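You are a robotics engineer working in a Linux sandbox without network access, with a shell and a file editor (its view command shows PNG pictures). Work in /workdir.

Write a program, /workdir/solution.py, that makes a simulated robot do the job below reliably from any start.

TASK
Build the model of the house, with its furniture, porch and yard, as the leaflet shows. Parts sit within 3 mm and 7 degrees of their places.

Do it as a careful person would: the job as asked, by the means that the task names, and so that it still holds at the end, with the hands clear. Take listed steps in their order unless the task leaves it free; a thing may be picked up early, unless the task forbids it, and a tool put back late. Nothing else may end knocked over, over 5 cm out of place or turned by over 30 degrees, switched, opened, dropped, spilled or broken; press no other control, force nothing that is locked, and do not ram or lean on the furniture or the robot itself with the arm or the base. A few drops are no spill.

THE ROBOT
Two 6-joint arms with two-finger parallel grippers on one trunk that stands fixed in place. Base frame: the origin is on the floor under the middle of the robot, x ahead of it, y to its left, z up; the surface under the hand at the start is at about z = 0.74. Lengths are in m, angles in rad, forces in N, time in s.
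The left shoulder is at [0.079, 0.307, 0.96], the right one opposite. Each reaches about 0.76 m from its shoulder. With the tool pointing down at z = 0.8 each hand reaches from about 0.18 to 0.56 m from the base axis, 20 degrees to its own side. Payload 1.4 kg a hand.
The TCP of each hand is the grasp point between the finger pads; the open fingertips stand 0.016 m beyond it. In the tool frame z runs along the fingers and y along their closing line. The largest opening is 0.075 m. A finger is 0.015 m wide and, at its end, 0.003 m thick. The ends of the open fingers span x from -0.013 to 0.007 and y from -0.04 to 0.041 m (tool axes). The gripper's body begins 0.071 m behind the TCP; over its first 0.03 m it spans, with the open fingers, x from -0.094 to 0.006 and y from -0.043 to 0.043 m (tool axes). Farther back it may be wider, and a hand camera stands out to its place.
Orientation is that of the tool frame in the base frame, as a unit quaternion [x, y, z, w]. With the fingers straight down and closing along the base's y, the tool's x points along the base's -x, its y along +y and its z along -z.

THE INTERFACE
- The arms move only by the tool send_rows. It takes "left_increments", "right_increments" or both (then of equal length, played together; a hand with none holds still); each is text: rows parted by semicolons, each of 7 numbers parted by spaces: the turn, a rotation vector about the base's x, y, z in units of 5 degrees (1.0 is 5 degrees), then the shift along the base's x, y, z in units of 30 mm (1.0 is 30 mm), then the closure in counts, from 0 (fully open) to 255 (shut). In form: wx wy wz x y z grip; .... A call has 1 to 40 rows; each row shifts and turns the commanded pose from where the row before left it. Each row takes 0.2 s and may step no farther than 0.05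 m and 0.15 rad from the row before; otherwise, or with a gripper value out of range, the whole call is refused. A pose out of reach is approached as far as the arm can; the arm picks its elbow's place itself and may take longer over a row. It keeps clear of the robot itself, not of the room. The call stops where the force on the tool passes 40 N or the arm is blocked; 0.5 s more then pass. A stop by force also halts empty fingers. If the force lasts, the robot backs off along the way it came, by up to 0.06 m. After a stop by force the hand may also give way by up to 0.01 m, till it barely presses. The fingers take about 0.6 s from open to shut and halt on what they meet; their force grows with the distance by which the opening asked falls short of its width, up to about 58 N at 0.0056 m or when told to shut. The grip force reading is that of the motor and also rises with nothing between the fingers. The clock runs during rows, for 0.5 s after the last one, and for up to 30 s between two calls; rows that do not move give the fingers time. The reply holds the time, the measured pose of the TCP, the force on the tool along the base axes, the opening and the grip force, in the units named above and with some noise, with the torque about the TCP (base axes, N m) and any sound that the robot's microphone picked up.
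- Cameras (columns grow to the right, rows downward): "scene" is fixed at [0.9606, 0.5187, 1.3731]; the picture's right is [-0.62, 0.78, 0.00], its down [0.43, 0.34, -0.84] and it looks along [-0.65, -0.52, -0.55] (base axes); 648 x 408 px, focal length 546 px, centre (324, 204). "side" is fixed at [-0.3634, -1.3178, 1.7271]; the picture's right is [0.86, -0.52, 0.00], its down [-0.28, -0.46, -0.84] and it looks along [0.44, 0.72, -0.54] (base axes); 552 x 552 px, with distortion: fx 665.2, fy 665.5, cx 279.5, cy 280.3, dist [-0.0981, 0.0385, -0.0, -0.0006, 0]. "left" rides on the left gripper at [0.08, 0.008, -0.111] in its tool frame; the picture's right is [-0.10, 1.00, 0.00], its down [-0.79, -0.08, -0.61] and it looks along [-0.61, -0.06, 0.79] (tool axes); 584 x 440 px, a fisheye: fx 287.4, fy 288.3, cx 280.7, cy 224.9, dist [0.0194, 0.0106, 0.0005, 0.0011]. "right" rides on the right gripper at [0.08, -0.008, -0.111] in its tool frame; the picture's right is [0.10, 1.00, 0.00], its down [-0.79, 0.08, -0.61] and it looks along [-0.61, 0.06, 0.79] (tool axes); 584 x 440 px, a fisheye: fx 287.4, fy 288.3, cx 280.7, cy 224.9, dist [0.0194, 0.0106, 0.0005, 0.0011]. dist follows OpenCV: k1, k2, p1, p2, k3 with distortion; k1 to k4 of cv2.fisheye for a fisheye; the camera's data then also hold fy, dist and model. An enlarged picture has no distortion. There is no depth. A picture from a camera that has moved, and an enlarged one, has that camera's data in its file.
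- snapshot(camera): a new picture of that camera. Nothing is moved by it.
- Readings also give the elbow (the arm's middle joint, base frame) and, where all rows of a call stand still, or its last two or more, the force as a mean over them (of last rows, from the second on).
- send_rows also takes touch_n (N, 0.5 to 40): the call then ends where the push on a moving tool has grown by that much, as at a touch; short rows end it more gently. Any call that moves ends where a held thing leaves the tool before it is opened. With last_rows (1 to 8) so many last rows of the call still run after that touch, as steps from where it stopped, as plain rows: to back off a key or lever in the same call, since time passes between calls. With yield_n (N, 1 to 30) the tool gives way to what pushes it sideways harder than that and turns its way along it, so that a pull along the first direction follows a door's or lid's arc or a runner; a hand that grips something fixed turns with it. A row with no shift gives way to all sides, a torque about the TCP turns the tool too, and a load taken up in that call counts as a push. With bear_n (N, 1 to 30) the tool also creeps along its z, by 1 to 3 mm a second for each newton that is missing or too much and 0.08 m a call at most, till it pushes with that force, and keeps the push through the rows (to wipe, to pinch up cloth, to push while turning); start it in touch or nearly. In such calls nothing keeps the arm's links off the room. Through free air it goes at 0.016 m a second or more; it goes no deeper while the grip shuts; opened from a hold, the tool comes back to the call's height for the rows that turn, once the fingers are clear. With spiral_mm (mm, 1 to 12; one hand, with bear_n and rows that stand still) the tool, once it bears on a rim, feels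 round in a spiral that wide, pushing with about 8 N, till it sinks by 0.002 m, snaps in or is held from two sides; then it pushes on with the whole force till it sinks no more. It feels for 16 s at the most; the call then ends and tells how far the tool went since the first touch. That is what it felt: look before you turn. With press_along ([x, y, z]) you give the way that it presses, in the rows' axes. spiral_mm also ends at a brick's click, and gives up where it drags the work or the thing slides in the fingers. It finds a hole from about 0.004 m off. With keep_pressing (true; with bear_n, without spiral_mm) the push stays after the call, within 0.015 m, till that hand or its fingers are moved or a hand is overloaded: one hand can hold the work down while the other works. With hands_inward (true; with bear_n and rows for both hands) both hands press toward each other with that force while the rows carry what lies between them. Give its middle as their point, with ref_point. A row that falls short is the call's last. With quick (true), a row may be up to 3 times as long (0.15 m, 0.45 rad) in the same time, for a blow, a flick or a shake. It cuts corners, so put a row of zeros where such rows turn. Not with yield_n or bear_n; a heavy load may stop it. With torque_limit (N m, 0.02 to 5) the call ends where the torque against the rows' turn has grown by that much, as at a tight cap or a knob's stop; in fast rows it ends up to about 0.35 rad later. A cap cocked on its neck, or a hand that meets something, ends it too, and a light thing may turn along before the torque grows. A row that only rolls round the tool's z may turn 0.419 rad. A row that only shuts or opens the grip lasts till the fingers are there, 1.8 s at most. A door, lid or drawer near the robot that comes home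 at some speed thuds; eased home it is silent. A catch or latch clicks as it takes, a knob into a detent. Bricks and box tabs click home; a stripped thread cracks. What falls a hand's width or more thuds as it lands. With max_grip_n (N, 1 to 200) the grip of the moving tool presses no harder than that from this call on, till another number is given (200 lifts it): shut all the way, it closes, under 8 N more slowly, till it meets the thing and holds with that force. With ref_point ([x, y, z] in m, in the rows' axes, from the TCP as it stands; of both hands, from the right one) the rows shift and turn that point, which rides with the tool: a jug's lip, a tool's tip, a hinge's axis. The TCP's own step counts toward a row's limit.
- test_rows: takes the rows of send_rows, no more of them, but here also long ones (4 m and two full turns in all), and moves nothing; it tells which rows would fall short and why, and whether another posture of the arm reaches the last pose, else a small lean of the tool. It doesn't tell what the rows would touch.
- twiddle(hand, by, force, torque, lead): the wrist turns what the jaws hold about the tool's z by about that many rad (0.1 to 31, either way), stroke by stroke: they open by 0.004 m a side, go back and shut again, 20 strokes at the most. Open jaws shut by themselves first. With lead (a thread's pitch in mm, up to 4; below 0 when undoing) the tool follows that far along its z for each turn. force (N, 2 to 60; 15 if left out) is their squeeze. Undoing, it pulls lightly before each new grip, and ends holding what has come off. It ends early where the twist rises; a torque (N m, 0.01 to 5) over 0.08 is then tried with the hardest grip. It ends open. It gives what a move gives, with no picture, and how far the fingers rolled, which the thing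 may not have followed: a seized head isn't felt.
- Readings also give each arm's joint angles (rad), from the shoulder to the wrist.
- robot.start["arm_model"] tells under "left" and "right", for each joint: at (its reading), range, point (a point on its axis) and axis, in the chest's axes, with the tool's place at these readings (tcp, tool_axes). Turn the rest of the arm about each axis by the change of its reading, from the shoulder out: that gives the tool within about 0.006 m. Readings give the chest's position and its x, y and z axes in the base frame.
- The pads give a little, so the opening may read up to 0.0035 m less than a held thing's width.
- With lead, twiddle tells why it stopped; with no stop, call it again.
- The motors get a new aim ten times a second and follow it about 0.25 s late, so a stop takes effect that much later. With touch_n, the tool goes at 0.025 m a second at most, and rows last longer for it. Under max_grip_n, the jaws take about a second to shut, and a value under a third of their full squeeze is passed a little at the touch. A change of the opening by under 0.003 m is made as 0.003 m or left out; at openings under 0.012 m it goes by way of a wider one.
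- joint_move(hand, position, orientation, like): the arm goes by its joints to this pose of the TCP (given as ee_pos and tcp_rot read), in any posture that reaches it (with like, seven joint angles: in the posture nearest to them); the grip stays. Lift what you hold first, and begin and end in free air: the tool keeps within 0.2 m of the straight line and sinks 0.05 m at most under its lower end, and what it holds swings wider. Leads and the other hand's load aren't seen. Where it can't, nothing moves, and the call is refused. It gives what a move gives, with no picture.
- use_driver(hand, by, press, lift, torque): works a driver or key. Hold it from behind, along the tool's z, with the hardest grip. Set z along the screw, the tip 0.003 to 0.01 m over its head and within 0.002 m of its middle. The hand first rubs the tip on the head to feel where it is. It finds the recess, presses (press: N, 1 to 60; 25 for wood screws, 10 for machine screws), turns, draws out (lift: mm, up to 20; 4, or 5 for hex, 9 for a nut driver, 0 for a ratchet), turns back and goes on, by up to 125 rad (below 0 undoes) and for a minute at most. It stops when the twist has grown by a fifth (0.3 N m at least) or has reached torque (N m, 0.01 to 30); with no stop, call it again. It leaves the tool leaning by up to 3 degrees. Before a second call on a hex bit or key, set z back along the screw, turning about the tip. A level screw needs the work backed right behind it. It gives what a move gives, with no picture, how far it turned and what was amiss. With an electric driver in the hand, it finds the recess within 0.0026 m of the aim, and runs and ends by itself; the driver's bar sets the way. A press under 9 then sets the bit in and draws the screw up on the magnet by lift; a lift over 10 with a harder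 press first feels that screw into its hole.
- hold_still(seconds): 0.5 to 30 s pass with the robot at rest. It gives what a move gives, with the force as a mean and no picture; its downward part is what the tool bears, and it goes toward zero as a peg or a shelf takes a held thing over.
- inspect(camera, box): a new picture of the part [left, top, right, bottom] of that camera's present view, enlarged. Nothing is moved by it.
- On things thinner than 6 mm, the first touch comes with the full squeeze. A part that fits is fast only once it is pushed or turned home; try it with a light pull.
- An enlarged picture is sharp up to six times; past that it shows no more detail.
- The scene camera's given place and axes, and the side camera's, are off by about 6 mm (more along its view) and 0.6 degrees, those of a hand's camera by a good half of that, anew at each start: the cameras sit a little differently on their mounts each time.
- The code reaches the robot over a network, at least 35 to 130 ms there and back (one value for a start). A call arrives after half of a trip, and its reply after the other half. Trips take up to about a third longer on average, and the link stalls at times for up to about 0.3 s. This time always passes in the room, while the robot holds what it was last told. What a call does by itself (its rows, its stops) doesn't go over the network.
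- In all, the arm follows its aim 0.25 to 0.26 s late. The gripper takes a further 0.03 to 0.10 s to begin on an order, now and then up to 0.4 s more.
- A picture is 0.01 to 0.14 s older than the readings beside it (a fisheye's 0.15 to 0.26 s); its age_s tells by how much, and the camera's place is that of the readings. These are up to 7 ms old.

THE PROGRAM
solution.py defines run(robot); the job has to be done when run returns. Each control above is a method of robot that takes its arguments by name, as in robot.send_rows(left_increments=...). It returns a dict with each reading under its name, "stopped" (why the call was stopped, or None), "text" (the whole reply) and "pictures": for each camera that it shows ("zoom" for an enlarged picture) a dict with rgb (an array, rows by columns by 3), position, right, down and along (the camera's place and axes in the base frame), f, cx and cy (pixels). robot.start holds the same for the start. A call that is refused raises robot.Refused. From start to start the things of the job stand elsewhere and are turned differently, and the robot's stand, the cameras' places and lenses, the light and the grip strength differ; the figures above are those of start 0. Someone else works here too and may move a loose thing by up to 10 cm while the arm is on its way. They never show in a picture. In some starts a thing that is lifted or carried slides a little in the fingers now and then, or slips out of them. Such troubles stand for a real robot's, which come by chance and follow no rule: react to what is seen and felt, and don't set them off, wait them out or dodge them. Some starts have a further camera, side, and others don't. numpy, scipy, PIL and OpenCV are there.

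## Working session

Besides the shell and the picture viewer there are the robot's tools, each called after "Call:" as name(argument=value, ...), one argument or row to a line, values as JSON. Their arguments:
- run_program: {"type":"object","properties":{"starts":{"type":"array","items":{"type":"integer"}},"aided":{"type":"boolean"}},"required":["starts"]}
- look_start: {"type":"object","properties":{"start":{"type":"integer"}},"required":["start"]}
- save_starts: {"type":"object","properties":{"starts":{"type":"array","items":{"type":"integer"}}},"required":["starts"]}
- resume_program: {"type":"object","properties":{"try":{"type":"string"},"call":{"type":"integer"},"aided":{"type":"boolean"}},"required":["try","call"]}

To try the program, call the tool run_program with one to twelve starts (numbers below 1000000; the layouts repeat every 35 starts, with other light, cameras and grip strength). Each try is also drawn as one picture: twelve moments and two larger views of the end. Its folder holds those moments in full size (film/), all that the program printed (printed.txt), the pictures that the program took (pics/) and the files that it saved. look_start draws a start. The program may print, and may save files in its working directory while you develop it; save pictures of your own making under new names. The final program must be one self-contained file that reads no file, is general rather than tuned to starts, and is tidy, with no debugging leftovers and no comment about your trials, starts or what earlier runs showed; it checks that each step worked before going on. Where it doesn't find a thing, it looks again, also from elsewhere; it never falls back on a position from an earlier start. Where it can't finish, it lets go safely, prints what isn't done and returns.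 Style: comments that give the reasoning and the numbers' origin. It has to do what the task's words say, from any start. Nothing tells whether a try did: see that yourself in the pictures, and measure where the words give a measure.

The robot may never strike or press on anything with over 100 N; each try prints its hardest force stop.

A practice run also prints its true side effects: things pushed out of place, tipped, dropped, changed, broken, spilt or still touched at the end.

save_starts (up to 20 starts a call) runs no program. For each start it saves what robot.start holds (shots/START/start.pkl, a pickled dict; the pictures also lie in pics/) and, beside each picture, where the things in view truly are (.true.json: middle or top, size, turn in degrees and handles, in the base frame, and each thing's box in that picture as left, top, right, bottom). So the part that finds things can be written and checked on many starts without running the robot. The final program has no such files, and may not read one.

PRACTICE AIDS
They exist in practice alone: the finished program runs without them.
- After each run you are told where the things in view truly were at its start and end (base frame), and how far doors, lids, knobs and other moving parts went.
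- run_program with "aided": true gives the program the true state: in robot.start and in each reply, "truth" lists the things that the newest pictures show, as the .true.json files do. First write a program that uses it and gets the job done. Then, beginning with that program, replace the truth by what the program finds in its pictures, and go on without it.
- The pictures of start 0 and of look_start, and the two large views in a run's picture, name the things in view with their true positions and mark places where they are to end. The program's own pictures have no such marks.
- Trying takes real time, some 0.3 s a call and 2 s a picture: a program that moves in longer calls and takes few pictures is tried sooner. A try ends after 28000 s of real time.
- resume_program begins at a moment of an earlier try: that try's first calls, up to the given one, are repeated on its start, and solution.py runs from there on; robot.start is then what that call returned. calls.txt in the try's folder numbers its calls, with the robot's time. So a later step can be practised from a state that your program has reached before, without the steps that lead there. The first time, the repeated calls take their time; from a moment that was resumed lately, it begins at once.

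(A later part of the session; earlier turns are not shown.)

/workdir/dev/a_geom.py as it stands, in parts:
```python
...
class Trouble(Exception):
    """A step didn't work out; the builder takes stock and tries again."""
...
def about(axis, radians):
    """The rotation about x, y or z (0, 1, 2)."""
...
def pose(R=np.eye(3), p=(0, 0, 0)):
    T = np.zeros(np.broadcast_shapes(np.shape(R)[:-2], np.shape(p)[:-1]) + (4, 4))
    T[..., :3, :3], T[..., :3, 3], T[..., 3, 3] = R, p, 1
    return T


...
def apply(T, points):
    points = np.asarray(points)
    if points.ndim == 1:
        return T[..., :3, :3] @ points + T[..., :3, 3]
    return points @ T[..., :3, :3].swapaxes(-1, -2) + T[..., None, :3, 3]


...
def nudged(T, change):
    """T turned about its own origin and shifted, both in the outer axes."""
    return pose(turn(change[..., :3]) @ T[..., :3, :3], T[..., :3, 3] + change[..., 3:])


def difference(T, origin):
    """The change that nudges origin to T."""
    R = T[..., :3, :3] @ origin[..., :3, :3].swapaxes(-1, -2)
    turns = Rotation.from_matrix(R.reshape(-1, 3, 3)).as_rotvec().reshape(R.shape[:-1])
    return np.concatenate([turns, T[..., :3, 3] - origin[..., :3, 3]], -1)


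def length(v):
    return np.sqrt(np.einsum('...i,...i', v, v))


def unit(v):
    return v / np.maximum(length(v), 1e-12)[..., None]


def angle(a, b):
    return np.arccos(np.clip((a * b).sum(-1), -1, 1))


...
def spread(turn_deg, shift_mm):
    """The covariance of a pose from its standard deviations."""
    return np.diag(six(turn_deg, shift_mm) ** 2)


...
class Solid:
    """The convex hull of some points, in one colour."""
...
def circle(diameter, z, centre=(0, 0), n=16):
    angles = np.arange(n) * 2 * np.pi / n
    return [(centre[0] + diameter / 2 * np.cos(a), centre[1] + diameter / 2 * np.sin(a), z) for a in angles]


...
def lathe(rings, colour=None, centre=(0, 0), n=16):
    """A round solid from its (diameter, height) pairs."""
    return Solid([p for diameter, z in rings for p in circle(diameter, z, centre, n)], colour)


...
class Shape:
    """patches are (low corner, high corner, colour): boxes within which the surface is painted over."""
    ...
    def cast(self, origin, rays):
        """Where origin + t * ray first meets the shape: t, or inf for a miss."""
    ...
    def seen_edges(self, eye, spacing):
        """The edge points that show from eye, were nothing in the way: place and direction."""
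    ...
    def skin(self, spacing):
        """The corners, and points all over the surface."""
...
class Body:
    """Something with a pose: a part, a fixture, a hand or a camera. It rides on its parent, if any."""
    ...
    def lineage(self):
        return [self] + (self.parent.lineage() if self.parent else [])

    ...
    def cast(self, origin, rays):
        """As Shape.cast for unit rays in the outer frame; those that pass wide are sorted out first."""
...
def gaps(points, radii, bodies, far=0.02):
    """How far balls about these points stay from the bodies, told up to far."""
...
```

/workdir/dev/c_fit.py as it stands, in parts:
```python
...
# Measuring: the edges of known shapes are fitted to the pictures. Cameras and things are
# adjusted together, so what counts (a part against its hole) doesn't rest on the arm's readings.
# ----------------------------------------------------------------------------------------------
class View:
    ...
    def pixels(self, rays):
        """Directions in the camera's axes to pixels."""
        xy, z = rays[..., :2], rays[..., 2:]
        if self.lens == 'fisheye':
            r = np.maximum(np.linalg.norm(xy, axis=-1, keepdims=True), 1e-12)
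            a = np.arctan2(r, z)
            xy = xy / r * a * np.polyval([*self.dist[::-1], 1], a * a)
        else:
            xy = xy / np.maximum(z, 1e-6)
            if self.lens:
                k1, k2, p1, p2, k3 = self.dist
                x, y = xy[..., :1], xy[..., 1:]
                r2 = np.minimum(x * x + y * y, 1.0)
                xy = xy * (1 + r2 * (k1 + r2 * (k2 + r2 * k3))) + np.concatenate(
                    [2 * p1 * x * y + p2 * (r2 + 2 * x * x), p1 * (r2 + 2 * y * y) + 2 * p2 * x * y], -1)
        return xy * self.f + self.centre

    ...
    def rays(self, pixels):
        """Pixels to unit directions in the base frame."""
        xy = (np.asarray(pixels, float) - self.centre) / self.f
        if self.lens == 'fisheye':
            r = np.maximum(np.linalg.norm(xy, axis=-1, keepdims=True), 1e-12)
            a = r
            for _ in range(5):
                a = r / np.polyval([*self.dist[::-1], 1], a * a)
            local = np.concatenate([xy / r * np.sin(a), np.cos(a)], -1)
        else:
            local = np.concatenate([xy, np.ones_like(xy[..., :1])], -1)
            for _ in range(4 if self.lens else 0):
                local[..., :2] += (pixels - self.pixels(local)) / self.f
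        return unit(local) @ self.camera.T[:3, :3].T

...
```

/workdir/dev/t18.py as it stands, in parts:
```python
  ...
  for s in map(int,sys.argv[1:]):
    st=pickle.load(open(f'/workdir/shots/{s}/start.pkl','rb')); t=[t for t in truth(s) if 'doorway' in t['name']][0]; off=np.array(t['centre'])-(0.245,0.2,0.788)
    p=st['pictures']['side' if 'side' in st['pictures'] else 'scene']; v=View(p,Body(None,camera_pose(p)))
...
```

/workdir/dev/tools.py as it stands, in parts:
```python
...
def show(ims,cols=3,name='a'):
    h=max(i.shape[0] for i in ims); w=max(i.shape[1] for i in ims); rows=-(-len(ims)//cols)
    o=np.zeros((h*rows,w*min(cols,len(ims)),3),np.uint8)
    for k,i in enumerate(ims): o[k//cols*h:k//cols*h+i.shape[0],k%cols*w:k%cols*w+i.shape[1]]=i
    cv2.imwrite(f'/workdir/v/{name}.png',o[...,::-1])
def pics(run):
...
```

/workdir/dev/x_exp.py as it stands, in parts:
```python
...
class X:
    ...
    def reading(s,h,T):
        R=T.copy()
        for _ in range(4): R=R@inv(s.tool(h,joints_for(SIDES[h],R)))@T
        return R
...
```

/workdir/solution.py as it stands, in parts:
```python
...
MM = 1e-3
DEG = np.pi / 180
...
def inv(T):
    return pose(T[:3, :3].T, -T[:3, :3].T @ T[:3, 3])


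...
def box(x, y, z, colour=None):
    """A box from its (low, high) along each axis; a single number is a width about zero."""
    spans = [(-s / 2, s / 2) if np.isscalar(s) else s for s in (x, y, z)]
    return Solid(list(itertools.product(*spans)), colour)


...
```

```bash
cd /workdir/dev; cat > c_arm.py <<'E'


# ----------------------------------------------------------------------------------------------
# The arms. Link lengths are those of robot.start["arm_model"]; the locked third joint is left out.
# ----------------------------------------------------------------------------------------------

SIDES = {'left': 1, 'right': -1}
DOWN = np.diag([-1.0, 1.0, -1.0])       # the tool pointing straight down
WRIST = np.array([-0.044, 0, -0.1663])  # where the last two axes meet, in the tool's frame
# The joints' ranges less 0.08 rad, since the controller cuts rows short 0.04 rad before the ends.
# The elbow also keeps 0.3 rad from straight (0.24), where the arm gets weak and unsteady.
LOWEST = np.array([-1.4, -1.45, 0.55, -1.45, 0.3, -1.98])
HIGHEST = np.array([1.9, 1.98, 2.85, 1.45, 2.84, 1.98])
LEVERS = np.array([0.45, 0.45, 0.35, 0.25, 0.2, 0.12])  # about how far the hand's parts go per radian
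WIDEST = 0.075

# A finger's sections, measured with the other hand's camera: height above the TCP, front and back
# along the tool's x, and the outer face's distance from half the opening.
FINGER = np.array(((-15.2, 6.4, -4, 3), (-4, 7, -15, 5), (7, 7, -25, 6.8), (16, 7, -33, 9.3), (25, 7, -41, 13.3),
                   (42, 7, -57, 20.4), (52, 7, -86.3, 24.5), (60, 7, -92, 24.5)))


def finger_ring(h, opening=0, count=2):
    """Points round a finger at height h. Its inner face leans by 3 degrees, so it pinches with its end."""
    front, back, outer = (np.interp(h, FINGER[:, 0], column) for column in FINGER.T[1:])
    return np.array([(x, opening / 2 + y, -h) for x in np.linspace(front, back, count) for y in (0.049 * (h + 16), outer)])


def finger_solids(opening, sections=len(FINGER)):
    return [Solid(np.vstack([finger_ring(h, opening) for h in pair]) * (1, side, 1))
            for side in (-1, 1) for pair in itertools.pairwise(FINGER[:sections, 0])]


@functools.cache
def hand_shape(opening):
    """Fingers (opening in mm), rail, wrist, and the camera on its stalk."""
    return Shape(finger_solids(opening) + [box((-100, 7), 124, (-92, -60)), lathe(((58, -92), (66, -220)), None, (-44, 0), 8),
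                                           box((-15, 80), 24, (-131, -117)), box((68, 94), 40, (-125, -99))])


def hand_balls():
    """The hand as balls (x, y, z, radius, side of the finger), with more margin away from the tips."""
    balls = [(x, y * side, z, 1 + 0.04 * (h + 15), side) for side in (-1, 1)
             for h, count in ((-15.2, 3), (-10, 4), (-4, 5), (2, 5), (9, 5), (17, 5), (27, 5), (39, 6), (52, 7))
             for x, y, z in finger_ring(h, 0, count)]
    balls += [(x, y, -77, 20, 0) for x in (-86, -60, -34, -8) for y in (-50, -25, 0, 25, 50)]
    balls += [(-44, 0, z, 38, 0) for z in (-110, -140, -170, -200)]
    balls += [(x, 0, -123, 15, 0) for x in (5, 25, 45, 62)] + [(80, 0, -111, 25, 0)]
    balls = np.array(balls)
    return balls[:, :3] * MM, balls[:, 3] * MM, balls[:, 4:] * Y / 2


HAND_POINTS, HAND_RADII, HAND_SLIDES = hand_balls()


def hand_points(opening):
    return HAND_POINTS + HAND_SLIDES * np.asarray(opening)[..., None, None]


# The upper arm, forearm and wrist link in their joints' frames, as shapes and as rows of balls.
LINK_SHAPES = [Shape([box(*spans)]) for spans in ((70, 80, (-40, 300)), ((-40, 285), 76, (-35, 95)), (80, 80, (-110, 35)))]
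LINK_POINTS = [np.linspace(a, b, n) * MM for a, b, n in (((0, 0, 130), (0, 0, 264), 3), ((30, 0, 55), (245, 0, 55), 5),
                                                         ((0, 0, -20), (0, 0, -74), 2))]
LINK_RADIUS = 0.055
# The robot's own platform and shoulders, as far as test_rows keeps a hand from them.
TRUNK = [Body(Shape([box((-200, 156), 1040, (700, 866))]), np.eye(4))] + [
    Body(Shape([lathe(((146, 860), (146, 1015)), None, (60, y), 12)]), np.eye(4)) for y in (-300, 300)]


def link_frames(side, q, stretch=np.zeros(3)):
    """The frames of the six joints and of the tool."""
    q, s = np.moveaxis(q, -1, 0), np.moveaxis(stretch, -1, 0)[..., None]
    steps = ((2, -side * q[0], (0.06, 0.3 * side, 0.96)),
             (1, q[1], 0.02 * X + s[0] * Y),
             (1, q[2] - np.pi / 2, (0.264 + s[1]) * Z),
             (1, q[3] - np.pi / 2, (0.245 + s[2]) * X + 0.06 * Z),
             (0, side * (q[4] - np.pi / 2), -0.074 * Z),
             (2, side * q[5], (0, 0, 0)))
    frames = list(itertools.accumulate((pose(about(axis, radians), shift) for axis, radians, shift in steps), np.matmul))
    return frames + [frames[-1] @ pose(DOWN, -DOWN @ WRIST)]


def joints_for(side, T):
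    """Joint angles for a tool pose. Out of reach, the elbow's angle comes out below its range."""
    x, y, z = np.moveaxis(apply(T, WRIST) - (0.06, 0.3 * side, 0.96), -1, 0)
    azimuth = np.arctan2(y, x)
    M = about(2, -azimuth) @ T[..., :3, :3] @ DOWN
    pitch, roll = np.arctan2(M[..., 0, 2], M[..., 2, 2]), np.arctan2(M[..., 1, 0], M[..., 1, 1])
    swing = -np.arcsin(np.clip(M[..., 1, 2], -1, 1))
    r, z = np.hypot(x, y) - 0.02 + 0.074 * np.sin(pitch), z + 0.074 * np.cos(pitch)
    upper, fore = 0.264, np.hypot(0.245, 0.06)
    bend = np.arccos(np.clip((r * r + z * z - upper ** 2 - fore ** 2) / (2 * upper * fore), -1, 1))
    shoulder = np.arctan2(r, z) - np.arctan2(fore * np.sin(bend), upper + fore * np.cos(bend))
    elbow = bend + np.arctan2(0.06, 0.245)
    return np.stack([-side * azimuth, shoulder, elbow, pitch + np.pi - shoulder - elbow,
                     side * swing + np.pi / 2, side * roll], -1)


def slack(q):
    """How far (rad) the nearest joint is from the end of its range; negative beyond it."""
    return np.minimum(q - LOWEST, HIGHEST - q).min(-1)


def read_tool(reply, name):
    return pose(Rotation.from_quat(reply[name + '_tcp_rot']).as_matrix(), reply[name + '_ee_pos'])


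def read_joints(reply, name):
    """The joint angles come rounded to 1 mrad; the TCP's place, good to 0.1 mm, sharpens them."""
    q = np.delete(reply[name + '_joint angles'], 2)
    tools = link_frames(SIDES[name], q + np.vstack([np.zeros(6), 1e-5 * np.eye(6)]))[-1]
    weights = 1 / six(0.035, 0.06)
    J = difference(tools[1:], tools[0]).T / 1e-5 * weights[:, None]
    return q + np.linalg.solve(J.T @ J + np.eye(6) / 0.3e-3 ** 2, J.T @ (difference(read_tool(reply, name), tools[0]) * weights))


def camera_pose(picture):
    u, _, v = np.linalg.svd(np.c_[picture['right'], picture['down'], picture['along']])
    return pose(u @ v, picture['position'])


class Calibration:
    """Where a hand's camera truly is for given joint readings: a Kalman filter fed by the pictures.

    The unknowns: the stand of the arm, the joints' zeros, their sag under the arm's weight, their
    play, three link lengths, the camera's mount, and a drift that is forgotten as the joints move.
    """
    STAND, ZERO, SAG, PLAY, LINKS, MOUNT, DRIFT = (slice(a, b) for a, b in itertools.pairwise((0, 6, 12, 18, 24, 27, 33, 39)))
    WANDER = 0.08 * DEG
    NOISE = spread(0.03, 0.12)

    def __init__(self, side, mount, q):
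        self.side, self.mount, self.q = side, mount, q
        self.state, self.play = np.zeros(39), np.zeros(6)
        self.covariance = np.diag(np.r_[
            six((1.2, 1.2, 2), (25, 25, 8)), np.full(6, 2.0) * DEG, np.r_[0, 0.1, 0.15, 0.8, 0.8, 0] * DEG,
            np.full(6, 0.08) * DEG, np.full(3, 1.5) * MM, six(0.5, 3.5), np.full(6, self.WANDER)] ** 2)

    def follow(self, q):
        """Take note of a new reading."""
        step = q - self.q
        self.play = np.clip(self.play + step / (0.12 * DEG), -1, 1)
        keep = np.ones(39)
        keep[self.DRIFT] = np.exp(-np.abs(step) / 0.05 - length(step) / 0.5 - 0.02)
        self.state *= keep
        self.covariance = self.covariance * np.outer(keep, keep) + np.diag((1 - keep ** 2) * self.WANDER ** 2)
        self.q = q

    def weights(self, q):
        """The torque (N m) of the links' weight at each joint, with guessed masses: only its course matters."""
        frames = link_frames(self.side, q)
        masses = ((1.0, (0, 0, 0.13)), (1.0, (0.12, 0, 0.05)), (0.45, (0, 0, -0.05)), (0.4, (0, 0, -0.02)), (0.7, (0, 0, -0.08)))
        loads = [(mass, apply(frame, centre)) for (mass, centre), frame in zip(masses, frames[1:6])]
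        torques = np.zeros(q.shape)
        for j in range(1, 5):
            axis = frames[j][..., :3, 1] if j < 4 else frames[j][..., :3, 0] * self.side
            arm = sum(mass * (centre - frames[j][..., :3, 3]) for mass, centre in loads[j - 1:])
            torques[..., j] = 9.81 * (arm[..., 0] * axis[..., 1] - arm[..., 1] * axis[..., 0])
        return torques

    def frames(self, q, s):
        """The true frames of the links and, last, of the camera, were the unknowns s."""
        true = q + s[..., self.ZERO] + s[..., self.SAG] * self.weights(q) + s[..., self.PLAY] * self.play + s[..., self.DRIFT]
        shoulder = at(60, 300 * self.side, 960)
        stand = nudged(shoulder, s[..., self.STAND]) @ inv(shoulder)
        frames = link_frames(self.side, true, s[..., self.LINKS])
        return [stand @ frame for frame in (*frames[1:4], frames[-1] @ (self.mount @ nudged(np.eye(4), s[..., self.MOUNT])))]

    def predict(self):
        """The camera's pose now, its covariance, and its derivatives by the unknowns."""
        poses = self.frames(self.q, self.state + np.vstack([np.zeros(39), 1e-5 * np.eye(39)]))[-1]
        J = difference(poses[1:], poses[0]).T / 1e-5
        return poses[0], J @ self.covariance @ J.T + self.NOISE, J

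    def learn(self, seen, covariance):
        """Take over the pose and covariance that a fit made of the prediction."""
        T, expected, J = self.predict()
        gain = self.covariance @ J.T @ np.linalg.inv(expected)
        self.state += gain @ difference(seen, T)
        self.covariance -= gain @ (expected - covariance) @ gain.T
        self.covariance = (self.covariance + self.covariance.T) / 2


class Arm:
    """One arm: where it truly is, what it holds, and how it is moved."""
    # About how far (rad) each joint stays behind its command by friction, seen in slow sweeps.
    DEAD_BAND = np.array([2, 6, 4, 6, 5, 4]) * 1e-3

    def __init__(self, robot, name):
        self.robot, self.name, self.side = robot, name, SIDES[name]
        self.q = self.aim = self.home = read_joints(robot.start, name)
        mount = inv(read_tool(robot.start, name)) @ camera_pose(robot.start['pictures'][name])
        self.calibration = Calibration(self.side, mount, self.q)
        self.hand = Body(None, inv(mount))
        self.grip, self.load, self.trend = 0, None, np.zeros(6)
        self.take_reading(robot.start)

    def take_reading(self, reply):
        self.q, self.opening = read_joints(reply, self.name), reply[self.name + '_opening']
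        self.calibration.follow(self.q)
        self.hand.shape = hand_shape(round(self.opening / MM))
        self.update()

    def update(self):
        """A new body for the camera, so that older pictures keep the pose they were taken from."""
        *links, camera = self.calibration.frames(self.q, self.calibration.state)
        self.hand.parent = self.camera = Body(None, camera)
        self.links = [Body(shape, T) for shape, T in zip(LINK_SHAPES, links)]

    def tool(self, q):
        """The true pose of the tool at these readings."""
        return self.calibration.frames(q, self.calibration.state)[-1] @ self.hand.local

    def joints(self, T, rounds=3):
        """The readings at which the tool truly stands at T."""
        q = joints_for(self.side, T)
        for _ in range(rounds):
            q = joints_for(self.side, link_frames(self.side, q)[-1] @ inv(self.tool(q)) @ T)
        return q

    def bodies(self, q=None, opening=None):
        """The links and the hand, as they are or as they would be."""
        if q is None:
            return self.links + [self.hand]
        *links, camera = self.calibration.frames(q, self.calibration.state)
        return [Body(shape, T) for shape, T in zip([*LINK_SHAPES, hand_shape(round(opening / MM))], [*links, camera @ self.hand.local])]

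    def clearance(self, q, opening, obstacles, load=None):
        """How far the arm, and a load given as points in the tool's frame, stay from the obstacles."""
        *links, camera = self.calibration.frames(q, self.calibration.state)
        tool, hand = camera @ self.hand.local, hand_points(opening)
        checks = [(apply(tool, hand), HAND_RADII, obstacles + TRUNK),
                  (np.concatenate([apply(T, points) for T, points in zip(links, LINK_POINTS)], 1), LINK_RADIUS, obstacles),
                  # The controller keeps the hand off the trunk by its own readings.
                  (apply(link_frames(self.side, q)[-1], hand[..., -60:, :]), HAND_RADII[-60:] - 3 * MM, TRUNK)]
        if load is not None:
            checks.append((apply(tool, load), 0, obstacles + TRUNK))
        return np.min([gaps(*check).min(1) for check in checks], 0)

    def send(self, aims, rest=1, **options):
        """Lead the command through these joint angles, a row each, and then rest some rows."""
        tools = link_frames(self.side, np.vstack([self.aim, *aims] + [aims[-1]] * rest))[-1]
        rows = [' '.join(f'{v:.5f}' for v in step) + f' {self.grip}' for step in difference(tools[1:], tools[:-1]) / six(5, 30)]
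        self.trend = np.where(np.abs(aims[-1] - self.aim) > 1e-4, np.sign(aims[-1] - [self.aim, *aims][-2]), self.trend)
        self.aim = aims[-1]
        for start in range(0, len(rows), 40):
            reply = self.robot.send_rows(**{self.name + '_increments': ';'.join(rows[start:start + 40])}, **options)
            self.take_reading(reply)
            # After a stop, or a row that fell short, the command is back where the arm is.
            if reply['stopped'] or 'out of reach' in reply['text']:
                self.aim = self.q
                raise Trouble(f"the {self.name} arm stopped: {reply['stopped'] or 'a pose was out of reach'}")

    def follow(self, path, speed=0.04):
        """Go along a line of joint angles, at speed metres a row, setting off and arriving gently."""
        path = np.vstack([self.aim, path])
        legs = np.diff(path, axis=0)
        # A row may turn the tool by 0.15 rad at most.
        rows = np.r_[0, np.cumsum(np.maximum(np.abs(legs) @ LEVERS / speed, np.abs(legs).sum(1) / 0.14) + 1e-9)]
        count = int(np.ceil(rows[-1])) + 2
        pace = np.minimum(1, np.minimum(np.arange(1, count + 1), np.arange(count, 0, -1)) / 2)
        marks = np.cumsum(pace) / pace.sum() * rows[-1]
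        self.send(np.array([np.interp(marks, rows, column) for column in path.T]).T)

    def glide(self, goal, speed=0.015):
        """Take the tool to goal in a straight line."""
        start = self.hand.T
        self.follow(self.joints(nudged(start, np.linspace(0, 1, 7)[1:, None] * difference(goal, start))), speed)

    def nudge(self, goal):
        """A small step by what the readings still lack; a joint that turns back is helped over its dead band."""
        lack = self.joints(goal) - self.q
        lack[np.abs(lack) * LEVERS < 0.15 * MM] = 0
        aim = self.aim + lack + 1.2 * self.DEAD_BAND * np.sign(lack) * (lack * self.trend < 0)
        self.send([(self.aim + aim) / 2, aim])

    def settle(self, goal, point, sideways, vertical):
        """Nudge until this point of the tool's frame is that near its place. Says whether it is."""
        for tries in range(9):
            error = apply(self.hand.T, point) - apply(goal, point)
            if length(error[:2]) < sideways and abs(error[2]) < vertical:
                return True
            if tries < 8:
                self.nudge(goal)
        return False

    def set_opening(self, opening):
        """Takes effect with the next move."""
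        self.grip = int(round(255 * (1 - min(opening, WIDEST) / WIDEST)))

    def open(self, opening):
        self.set_opening(opening)
        self.send([self.aim])

    def shut(self, force):
        self.grip = 255
        self.send([self.aim], rest=3, max_grip_n=force)
E
cat > d_fit.py <<'E'


# ----------------------------------------------------------------------------------------------
# Measuring: the edges of known shapes are fitted to the pictures. Cameras and things are
# adjusted together, so what counts (a part against its hole) doesn't rest on the arm's readings.
# ----------------------------------------------------------------------------------------------

class View:
    """A picture, the Body that stands for its camera (x right, y down, z along), and what blocks it."""

    def __init__(self, name, picture, camera, blockers=()):
        self.name, self.camera, self.blockers = name, camera, list(blockers)
        self.rgb = np.asarray(picture['rgb'])
        self.size = np.array(self.rgb.shape[1::-1])
        self.f = np.array([picture['f'], picture.get('fy', picture['f'])], float)
        self.centre = np.array([picture['cx'], picture['cy']], float) - 0.5
        self.lens, self.dist = picture.get('model'), picture.get('dist')

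    @functools.cached_property
    def image(self):
        return cv2.GaussianBlur(self.rgb.astype(np.float32), (0, 0), 0.8)

    @property
    def eye(self):
        return self.camera.T[:3, 3]

    def pixels(self, rays):
        """Directions in the camera's axes to pixels."""
        x, y, z = np.moveaxis(rays, -1, 0)
        if self.lens == 'fisheye':
            r = np.sqrt(x * x + y * y) + 1e-12
            a = np.arctan2(r, z)
            gain = a / r * np.polyval([*self.dist[::-1], 1], a * a)
            x, y = x * gain, y * gain
        else:
            x, y = x / np.maximum(z, 1e-6), y / np.maximum(z, 1e-6)
            if self.lens:
                k1, k2, p1, p2, k3 = self.dist
                r2 = np.minimum(x * x + y * y, 1.0)
                gain = 1 + r2 * (k1 + r2 * (k2 + r2 * k3))
                x, y = x * gain + 2 * p1 * x * y + p2 * (r2 + 2 * x * x), y * gain + p1 * (r2 + 2 * y * y) + 2 * p2 * x * y
        return np.stack([x * self.f[0] + self.centre[0], y * self.f[1] + self.centre[1]], -1)

    def project(self, points):
        return self.pixels(apply(inv(self.camera.T), points))

    def rays(self, pixels):
        """Pixels to unit directions in the base frame."""
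        xy = (pixels - self.centre) / self.f
        if self.lens == 'fisheye':
            a = r = length(xy)[..., None] + 1e-12
            for _ in range(5):
                a = r / np.polyval([*self.dist[::-1], 1], a * a)
            local = np.concatenate([xy / r * np.sin(a), np.cos(a)], -1)
        else:
            local = np.concatenate([xy, np.ones_like(xy[..., :1])], -1)
            for _ in range(4 if self.lens else 0):
                local[..., :2] += (pixels - self.pixels(local)) / self.f
        return unit(local) @ self.camera.T[:3, :3].T

    def inside(self, pixels, margin=2):
        u, v = np.moveaxis(pixels, -1, 0)
        ok = (u >= margin) & (v >= margin) & (u <= self.size[0] - 1 - margin) & (v <= self.size[1] - 1 - margin)
        if self.lens == 'fisheye':  # its corners are black beyond about 315 px
            ok &= (u - self.centre[0]) ** 2 + (v - self.centre[1]) ** 2 < 305 ** 2
        return ok

    def sample(self, pixels):
        flat = pixels.reshape(len(pixels), -1, 2).astype(np.float32)
        colours = cv2.remap(self.image, flat, None, cv2.INTER_LINEAR, borderMode=cv2.BORDER_REPLICATE)
        return colours.reshape(*pixels.shape[:-1], 3)

    def depth(self, rays, others):
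        """How far these rays get before they meet the other bodies or the robot."""
        return np.min([np.full(len(rays), np.inf)] + [body.cast(self.eye, rays) for body in [*others, *self.blockers]], 0)

    def shows(self, points, others):
        ok = self.inside(self.project(points))
        sight = points[ok] - self.eye
        ok[ok] = self.depth(unit(sight), others) > length(sight) - 0.3 * MM
        return ok

    def edges_of(self, body, others, spacing=6):
        """The edge points of a body that this view should show, every so many pixels, in its frame."""
        eye = apply(inv(body.T), self.eye)
        pixel = max(length(eye - body.shape.middle), 0.08) / self.f[0]
        points, along = body.shape.seen_edges(eye, max(spacing * pixel, 0.5 * MM, body.shape.radius / 60))
        ok = self.shows(apply(body.T, points), [other for other in others if other is not body])
        return points[ok], along[ok]


class Matches:
    """For each visible edge point of a body, the strongest steps of colour within reach across it."""

    def __init__(self, view, body, others, reach):
        self.view, self.body = view, body
        self.points, along = view.edges_of(body, others)
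        self.count = len(self.points)
        if not self.count:
            return
        T = inv(view.camera.T) @ body.T
        sight = apply(T, self.points)
        ray = unit(sight)
        self.across = unit(np.cross(ray, along @ T[:3, :3].T))
        # Pixels per radian across the edge, so that all below is in pixels for any lens.
        place = view.pixels(ray)
        tangent = unit(view.pixels(ray + 1e-4 * np.cross(self.across, ray)) - place)
        normal = np.c_[-tangent[:, 1], tangent[:, 0]]
        self.scale = ((view.pixels(ray + 1e-4 * self.across) - place) * normal).sum(1) / 1e-4
        self.density = np.abs(self.scale) / length(sight)  # pixels per metre
        span = np.ceil(np.clip(reach * np.median(self.density), 3, 50))
        offsets = np.arange(-span - 2, span + 3)
        grid = (place[:, None, None] + offsets[:, None, None] * normal[:, None, None]
                + np.array([-2, 0, 2])[:, None] * tangent[:, None, None])
        profile = view.sample(grid).mean(2)
        # Steps in dark places count for more, as they do for the eye.
        step = length(profile[:, 2:] - profile[:, :-2]) / 2 / np.sqrt((profile[:, 1:-1].mean(2) + 40) / 160)
        left, mid, right = step[:, :-2], step[:, 1:-1], step[:, 2:]
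        peak = np.where((mid > left) & (mid >= right), mid, 0)
        best = np.argsort(-peak, axis=1)[:, :4]
        left, mid, right, peak = (np.take_along_axis(v, best, 1) for v in (left, mid, right, peak))
        self.offsets = offsets[2:-2][best] + 0.5 * (left - right) / np.minimum(left - 2 * mid + right, -1e-6)
        self.strength = peak ** 2 / (peak ** 2 + 8.0 ** 2) * (peak / (peak.max(1, keepdims=True) + 1e-6)) ** 0.5

    def terms(self, blur):
        """Each point's distance from its likely step, in blurs; its weight; its place; the distance's gradient."""
        camera = self.view.camera.T
        world = apply(self.body.T, self.points)
        sight = world - camera[:3, 3]
        blur = np.maximum(blur * self.density, 1.0)
        normal = self.across @ camera[:3, :3].T * (self.scale / length(sight) / blur)[:, None]
        gap = (sight * normal).sum(1)[:, None] - self.offsets / blur[:, None]
        share = self.strength * np.exp(-0.5 * gap ** 2)
        total = share.sum(1)
        return (share * gap).sum(1) / (total + 1e-9), total / (total + 0.15), world, normal

    def support(self):
        """How many of the edge points have a clear step right on them."""
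        return self.terms(0.4 * MM)[1].sum() if self.count else 0.0


def adjust(matches, priors, blurs):
    """Gauss-Newton over the bodies in priors, {body: (pose, covariance)} in their parents' frames.

    Returns their new covariances.
    """
    slot = {body: slice(6 * i, 6 * i + 6) for i, body in enumerate(priors)}
    for blur in blurs:
        H, g = np.zeros((6 * len(slot),) * 2), np.zeros(6 * len(slot))
        for body, (T, covariance) in priors.items():
            H[slot[body], slot[body]] = np.linalg.inv(covariance)
            g[slot[body]] = np.linalg.solve(covariance, difference(body.local, T))
        frames = {body: (body.T[:3, 3], body.parent.T[:3, :3] if body.parent else np.eye(3)) for body in slot}
        for m in matches:
            residual, weight, world, normal = m.terms(blur)
            # A point is good to half a blur. Neighbours share their errors, so no more than 60 count.
            w = 2 * np.sqrt(weight * min(1, 60 / m.count))
            J = np.zeros((m.count, len(g)))
            for sign, moved in ((1, m.body), (-1, m.view.camera)):
                for body in frames.keys() & moved.lineage():
                    origin, axes = frames[body]
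                    J[:, slot[body]] += np.c_[np.cross(world - origin, normal) @ axes, normal @ axes] * (sign * w[:, None])
            H += J.T @ J
            g += J.T @ (residual * w)
        step = -np.linalg.solve(H, g)
        for body in slot:
            body.local = nudged(body.local, step[slot[body]])
    covariance = np.linalg.inv(H)
    return {body: covariance[slot[body], slot[body]] for body in slot}


def fit(views, bodies, others, priors, reach):
    """Fit the bodies in all views, searching ever nearer. Returns the last matches and the covariances."""
    pairs = list(itertools.product(views, bodies))
    for reach in np.geomspace(reach, 1.2 * MM, max(2, int(np.log2(reach / (0.6 * MM)) + 0.7))):
        matches = [m for m in (Matches(view, body, others, reach) for view, body in pairs) if m.count > 3]
        pairs = [(m.view, m.body) for m in matches]
        covariances = adjust(matches, priors, np.geomspace(reach / 2, reach / 5, 4))
    return matches, covariances


def support(matches, body):
    """The share of a body's edge points that were found, and their number."""
    count = sum(m.count for m in matches if m.body is body)
    return sum(m.support() for m in matches if m.body is body) / max(count, 1), count
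E
cat > n.py <<'E'
import os
for f in ['a_geom','b_parts','c_arm','d_fit','e_find','f_plan','g_eyes','h_build','ntools']:
    if os.path.exists('/workdir/dev/'+f+'.py'): exec(compile(open('/workdir/dev/'+f+'.py').read(),f+'.py','exec'))
E
cat > ntools.py <<'E'
import pickle,json,glob,sys,time
np.set_printoptions(precision=3,suppress=True,linewidth=170)
def draw(view,bodies,others=None,scale=2,crop=None,col=(255,0,255),sp=3,gain=1):
    im=cv2.resize(view.rgb,None,fx=scale,fy=scale,interpolation=cv2.INTER_CUBIC if scale>=1 else cv2.INTER_AREA)
    if gain!=1: im=(255*(im/255.)**(1/gain)).astype(np.uint8)
    for b in bodies:
        P,_=view.edges_of(b,bodies if others is None else others,sp)
        if len(P):
            for u in (view.project(apply(b.T,P))+.5)*scale-.5: cv2.circle(im,tuple(np.round(u*16).astype(int)),11,col,-1,cv2.LINE_AA,4)
    if crop is not None: im=im[max(0,int(crop[1]*scale)):int(crop[3]*scale),max(0,int(crop[0]*scale)):int(crop[2]*scale)]
    return im
def show(ims,cols=3,name='a'):
    h=max(i.shape[0] for i in ims); w=max(i.shape[1] for i in ims); rows=-(-len(ims)//cols)
    o=np.zeros((h*rows,w*min(cols,len(ims)),3),np.uint8)
    for k,i in enumerate(ims): o[k//cols*h:k//cols*h+i.shape[0],k%cols*w:k%cols*w+i.shape[1]]=i
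    cv2.imwrite(f'/workdir/v/{name}.png',o[...,::-1])
def label(im,t):
    im=np.ascontiguousarray(im); cv2.putText(im,str(t),(3,14),0,.45,(0,0,0),3); cv2.putText(im,str(t),(3,14),0,.45,(255,255,0),1); return im
def d6(d): return (d/six(1,1)).round(2)
def p6(T): return '(%.1f %.1f %.1f yaw %.1f lean %.1f)'%(*(T[:3,3]/MM),np.degrees(np.arctan2(T[1,0],T[0,0])),np.degrees(angle(T[:3,2],Z)))
def truth(s):
    D={}
    for f in glob.glob(f'/workdir/shots/{s%35}/pics/*.true.json'):
        for t in json.load(open(f))['things']: D[(t['name'],tuple(t['centre']))]=t
    return list(D.values())
def start(s): return pickle.load(open(f'/workdir/shots/{s}/start.pkl','rb'))
def ortho(view,T,ur,vr,S=6,grid=10,gain=1.0):
    u=np.arange(ur[0],ur[1],1/S); v=np.arange(vr[1],vr[0],-1/S); U,V=np.meshgrid(u,v)
    px=view.project(apply(T,np.stack([U,V,0*U],-1)*MM)).astype(np.float32)
    im=cv2.remap(view.rgb,px,None,cv2.INTER_CUBIC); im=(255*(im/255.)**(1/gain)).astype(np.uint8); o=im.copy()
    for a in range(-600,600,grid):
        if ur[0]<=a<ur[1]: x=int(round((a-ur[0])*S)); cv2.line(o,(x,0),(x,o.shape[0]),(0,255,255),1); cv2.putText(im,str(a),(x+2,12),0,.4,(255,255,0),1); cv2.putText(o,str(a),(x+2,12),0,.4,(255,255,0),1)
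        if vr[0]<a<=vr[1]: y=int(round((vr[1]-a)*S)); cv2.line(o,(0,y),(o.shape[1],y),(0,255,255),1); cv2.putText(im,str(a),(2,y-2),0,.4,(255,255,0),1); cv2.putText(o,str(a),(2,y-2),0,.4,(255,255,0),1)
    return cv2.addWeighted(im,.7,o,.3,0)
def frame(u,v,o=(0,0,0)): return pose(np.c_[u,v,np.cross(u,v)],np.array(o)*MM)
KINDS=list(dict.fromkeys(s[0] for s in STEPS))
E
cat > u1.py <<'E'
import time; t=time.time()
exec(open('n.py').read()); print('load',time.time()-t)
for k in KINDS:
    t=time.time(); g=k.grasps; print(k.name,len(g[0]),'of',len(k.holds)*72,'rests',len(k.rests),[r[2,:3].round(2).tolist() for r in k.rests],len(k.shape.planes),len(k.shape.skin(0.008)),round(time.time()-t,2))
class R: start=start(0)
a=Arm(R,'left'); print(a.q, p6(a.hand.T))
T=pose(DOWN,(0.35,0.1,0.8)); t=time.time(); q=a.joints(T); print(time.time()-t,q,p6(a.tool(q)))
t=time.time(); q=a.joints(np.repeat(T[None],5000,0)); print(time.time()-t)
t=time.time(); a.calibration.predict(); print(time.time()-t,len(HAND_POINTS))
E
python3 u1.py
```

```text
load 1.0808920860290527
sofa 288 of 288 rests 10 [[0.0, 0.0, 1.0], [1.0, 0.0, 0.0], [-0.0, -1.0, 0.0], [0.0, 1.0, 0.0], [-1.0, 0.0, 0.0], [0.0, 0.33, -0.94], [0.0, 0.91, 0.42], [0.92, 0.0, 0.4], [-0.92, 0.0, 0.4], [-0.0, -0.91, 0.42]] 34 112 0.03
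table 216 of 216 rests 4 [[0.0, 0.0, 1.0], [-1.0, 0.0, 0.06], [0.0, 0.99, 0.13], [-0.0, 0.0, -1.0]] 34 112 0.02
doorway wall 270 of 504 rests 4 [[0.0, 0.0, 1.0], [-1.0, 0.0, 0.0], [-0.0, 0.0, -1.0], [0.0, 1.0, 0.0]] 16 392 0.04
long brick wall 270 of 504 rests 4 [[0.0, 0.0, 1.0], [-1.0, 0.0, 0.0], [-0.0, 0.0, -1.0], [0.0, 1.0, 0.0]] 16 392 0.04
short brick wall 236 of 360 rests 4 [[0.0, 0.0, 1.0], [-1.0, 0.0, 0.0], [-0.0, 0.0, -1.0], [0.0, 1.0, 0.0]] 16 258 0.02
column 216 of 216 rests 3 [[0.0, 0.0, 1.0], [0.0, 1.0, 0.0], [-0.0, 0.0, -1.0]] 14 36 0.01
porch roof 191 of 216 rests 4 [[0.0, 0.0, 1.0], [0.0, 1.0, 0.0], [-1.0, 0.0, 0.0], [-0.38, 0.0, -0.92]] 11 100 0.01
sign 264 of 288 rests 5 [[0.0, 0.0, 1.0], [0.89, 0.0, 0.46], [0.0, 1.0, 0.0], [1.0, 0.0, 0.0], [-0.0, 0.0, -1.0]] 16 64 0.02
tree 112 of 144 rests 3 [[0.0, 0.0, 1.0], [-0.83, 0.56, -0.02], [-0.0, 0.0, -1.0]] 92 92 0.05
upper floor 70 of 144 rests 10 [[0.0, 0.0, 1.0], [0.0, 1.0, 0.0], [0.0, 0.76, -0.65], [-1.0, 0.0, 0.0], [1.0, 0.0, 0.0], [0.59, 0.0, -0.81], [-0.0, -1.0, 0.0], [-0.59, 0.0, -0.81], [-0.0, -0.76, -0.65], [-0.0, 0.0, -1.0]] 18 1000 0.03
bed 288 of 288 rests 9 [[0.0, 0.0, 1.0], [1.0, 0.0, 0.0], [-0.0, -1.0, 0.0], [0.0, 1.0, 0.0], [-1.0, 0.0, 0.0], [0.0, 0.21, -0.98], [0.0, 0.92, 0.4], [0.96, 0.0, 0.27], [-0.96, 0.0, 0.27]] 28 100 0.02
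long blue wall 270 of 504 rests 4 [[0.0, 0.0, 1.0], [-1.0, 0.0, 0.0], [-0.0, 0.0, -1.0], [0.0, 1.0, 0.0]] 16 392 0.04
short blue wall 236 of 360 rests 4 [[0.0, 0.0, 1.0], [-1.0, 0.0, 0.0], [-0.0, 0.0, -1.0], [0.0, 1.0, 0.0]] 16 258 0.02
roof 66 of 144 rests 5 [[0.0, 0.0, 1.0], [0.32, 0.0, -0.95], [-0.0, -0.77, -0.63], [-1.0, 0.0, 0.0], [-0.0, 0.0, -1.0]] 29 1401 0.06
chimney pot 72 of 72 rests 3 [[0.0, 0.0, 1.0], [-0.98, 0.2, 0.0], [-0.0, 0.0, -1.0]] 44 16 0.02
[-0.339  0.105  1.747  1.293  1.59  -0.339] (296.8 402.3 972.3 yaw 180.0 lean 178.9)
0.0018067359924316406 [0.54  0.628 1.739 0.774 1.571 0.54 ] (350.0 100.0 800.0 yaw 180.0 lean 180.0)
0.05238080024719238
0.0018301010131835938 209
```

```bash
cd /workdir/dev; python3 - <<'E'
import re
s=open('c_arm.py').read()
s=s.replace("(apply(link_frames(self.side, q)[-1], hand[..., -60:, :]), HAND_RADII[-60:] - 3 * MM, TRUNK)]","(apply(link_frames(self.side, q)[-1], hand), HAND_RADII - 3 * MM, TRUNK)]")
open('c_arm.py','w').write(s)
E
cat > u2.py <<'E'
exec(open('n.py').read())
NAMES={'lawn base':BASE,'doorway':DOOR_WALL,'long brick':LONG_BRICK,'short brick':SHORT_BRICK,'long blue':LONG_BLUE,'short blue':SHORT_BLUE,'dining':TABLE,'sofa':SOFA,'bed':BED,'column':COLUMN,'porch roof':PORCH,'tree':TREE}
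def true_tray(s):
    d=[t for t in truth(s) if 'doorway' in t['name']][0]
    return at(*(np.array(d['centre'][:2])*1000),761,d['yaw']+180)@inv(at(-85,250,12,90))
def true_bodies(s):
    out=[]; tr=true_tray(s)
    for t in truth(s):
        k=[v for n,v in NAMES.items() if n in t['name']][0]
        T=at(0,0,0,t['yaw']); T[:3,3]=np.array(t['centre'])-T[:3,:3]@k.shape.middle
        b=Body(k.shape,T); b.kind=k; b.tilt=t['tilt']; out.append(b)
    for k,T in ((TRAY,np.eye(4)),(FLOOR,at(-95,-250,7.5,-90)),(ROOF,at(90,-255,7.5,-90)),(SIGN,SLOTS[8][1])):
        b=Body(k.shape,tr@T); b.kind=k; b.tilt=0; out.append(b)
    return out
if __name__=='__main__':
  import collections
  C=collections.defaultdict(list); ims=[]
  for s in range(35):
    B=true_bodies(s); st=start(s)
    for c in ('scene','side'):
        p=st['pictures'][c]; cam=Body(None,camera_pose(p)); v=View(c,p,cam)
        L=[b for b in B if b.kind in (TRAY,BASE,ROOF,FLOOR)]
        m,cv=fit([v],L,B,{cam:(cam.T,spread(.6,8))},25*MM)
        cols=collections.defaultdict(list)
        for b in B:
            if b.tilt: continue
            eye=apply(inv(b.T),v.eye); tg=b.shape.low+RANDOM.random((600,3))*(b.shape.high-b.shape.low); r=unit(tg-eye); t=b.shape.cast(eye,r); P=(eye+r*t[:,None])[np.isfinite(t)]
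            ok=v.shows(apply(b.T,P),[o for o in B if o is not b]); P=P[ok]
            if len(P):
                for n,col in zip(b.shape.colours(P),v.sample(v.project(apply(b.T,P))[:,None])[:,0]): cols[(b.kind.name if n in('grey','white') else '',n)].append(col)
        w=np.median(cols[('mat','grey')],0); C[(c,'MAT')].append(w)
        for k,a in cols.items():
            if k[1] and len(a)>20: C[(c,*k)].append(np.median(a,0)/w*100)
        if s in (3,8) : ims.append(draw(v,B,scale=1.2,sp=4))
  for k in sorted(C,key=lambda k:k[1:]):
    a=np.array(C[k]); l=np.log(a+5); f=np.c_[l[:,0]-l[:,1],l[:,2]-l[:,1],l.mean(1)]
    print(k,len(a),np.median(a,0).round(),f.std(0).round(2))
  show(ims,2)
E
python3 u2.py 2>&1 | grep -v Warn
```

```text
('scene', '', 'beige') 35 [210. 198. 164.] [0.02 0.04 0.19]
('side', '', 'beige') 35 [207. 195. 165.] [0.03 0.04 0.24]
('scene', '', 'blue') 35 [ 98. 109. 121.] [0.05 0.03 0.18]
('side', '', 'blue') 35 [85. 87. 92.] [0.07 0.05 0.23]
('scene', '', 'brick') 35 [118.  69.  56.] [0.07 0.03 0.11]
('side', '', 'brick') 35 [101.  65.  55.] [0.09 0.05 0.22]
('scene', '', 'brown') 35 [85. 56. 36.] [0.09 0.13 0.24]
('side', '', 'brown') 35 [100.  84.  62.] [0.13 0.13 0.33]
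('scene', '', 'chimney') 32 [151.  88.  74.] [0.13 0.06 0.22]
('side', '', 'chimney') 32 [118.  78.  65.] [0.23 0.1  0.42]
('scene', '', 'green') 35 [102. 136.  75.] [0.04 0.1  0.13]
('side', '', 'green') 35 [125. 152. 105.] [0.08 0.16 0.22]
('scene', '', 'leaf') 35 [ 70. 103.  65.] [0.08 0.05 0.24]
('side', '', 'leaf') 35 [60. 81. 55.] [0.1  0.15 0.45]
('scene', '', 'red') 35 [171. 101.  90.] [0.1  0.03 0.15]
('side', '', 'red') 35 [154.  86.  78.] [0.19 0.07 0.32]
('scene', '', 'rug') 32 [75. 49. 41.] [0.12 0.07 0.29]
('side', '', 'rug') 31 [78. 53. 47.] [0.17 0.12 0.55]
('scene', '', 'slate') 35 [104. 107. 114.] [0.01 0.02 0.17]
('side', '', 'slate') 35 [107. 110. 113.] [0.02 0.03 0.22]
('scene', '', 'sofa') 27 [121. 101.  71.] [0.03 0.04 0.23]
('side', '', 'sofa') 27 [102.  87.  61.] [0.05 0.1  0.28]
('scene', '', 'tan') 35 [93. 74. 57.] [0.05 0.09 0.14]
('side', '', 'tan') 35 [95. 78. 65.] [0.07 0.08 0.22]
('scene', '', 'trunk') 18 [79. 67. 47.] [0.07 0.18 0.23]
('side', '', 'trunk') 11 [79. 68. 39.] [0.08 0.13 0.36]
('scene', '', 'yellow') 31 [178. 152.  63.] [0.05 0.16 0.19]
('side', '', 'yellow') 27 [175. 148.  68.] [0.05 0.2  0.34]
('scene', 'MAT') 35 [99. 94. 87.] [0.05 0.05 0.17]
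('side', 'MAT') 35 [93. 92. 85.] [0.04 0.05 0.18]
('scene', 'bed', 'white') 30 [175. 164. 137.] [0.05 0.08 0.17]
('side', 'bed', 'white') 24 [178. 164. 126.] [0.04 0.1  0.46]
('scene', 'column', 'white') 35 [203. 195. 187.] [0.05 0.07 0.23]
('side', 'column', 'white') 35 [167. 161. 139.] [0.05 0.08 0.4 ]
('scene', 'mat', 'grey') 35 [100. 100. 100.] [0. 0. 0.]
('side', 'mat', 'grey') 35 [100. 100. 100.] [0. 0. 0.]
('scene', 'porch roof', 'grey') 25 [79. 80. 82.] [0.02 0.03 0.2 ]
('side', 'porch roof', 'grey') 23 [83. 83. 86.] [0.02 0.05 0.3 ]
('scene', 'porch roof', 'white') 24 [109. 107.  99.] [0.04 0.04 0.23]
('side', 'porch roof', 'white') 22 [85. 79. 71.] [0.05 0.06 0.36]
('scene', 'sign', 'white') 35 [157. 147. 126.] [0.14 0.07 0.32]
('side', 'sign', 'white') 32 [113.  69.  58.] [0.27 0.09 0.47]
('scene', 'upper floor', 'white') 35 [192. 190. 184.] [0.02 0.03 0.23]
('side', 'upper floor', 'white') 35 [159. 149. 137.] [0.04 0.05 0.31]
```

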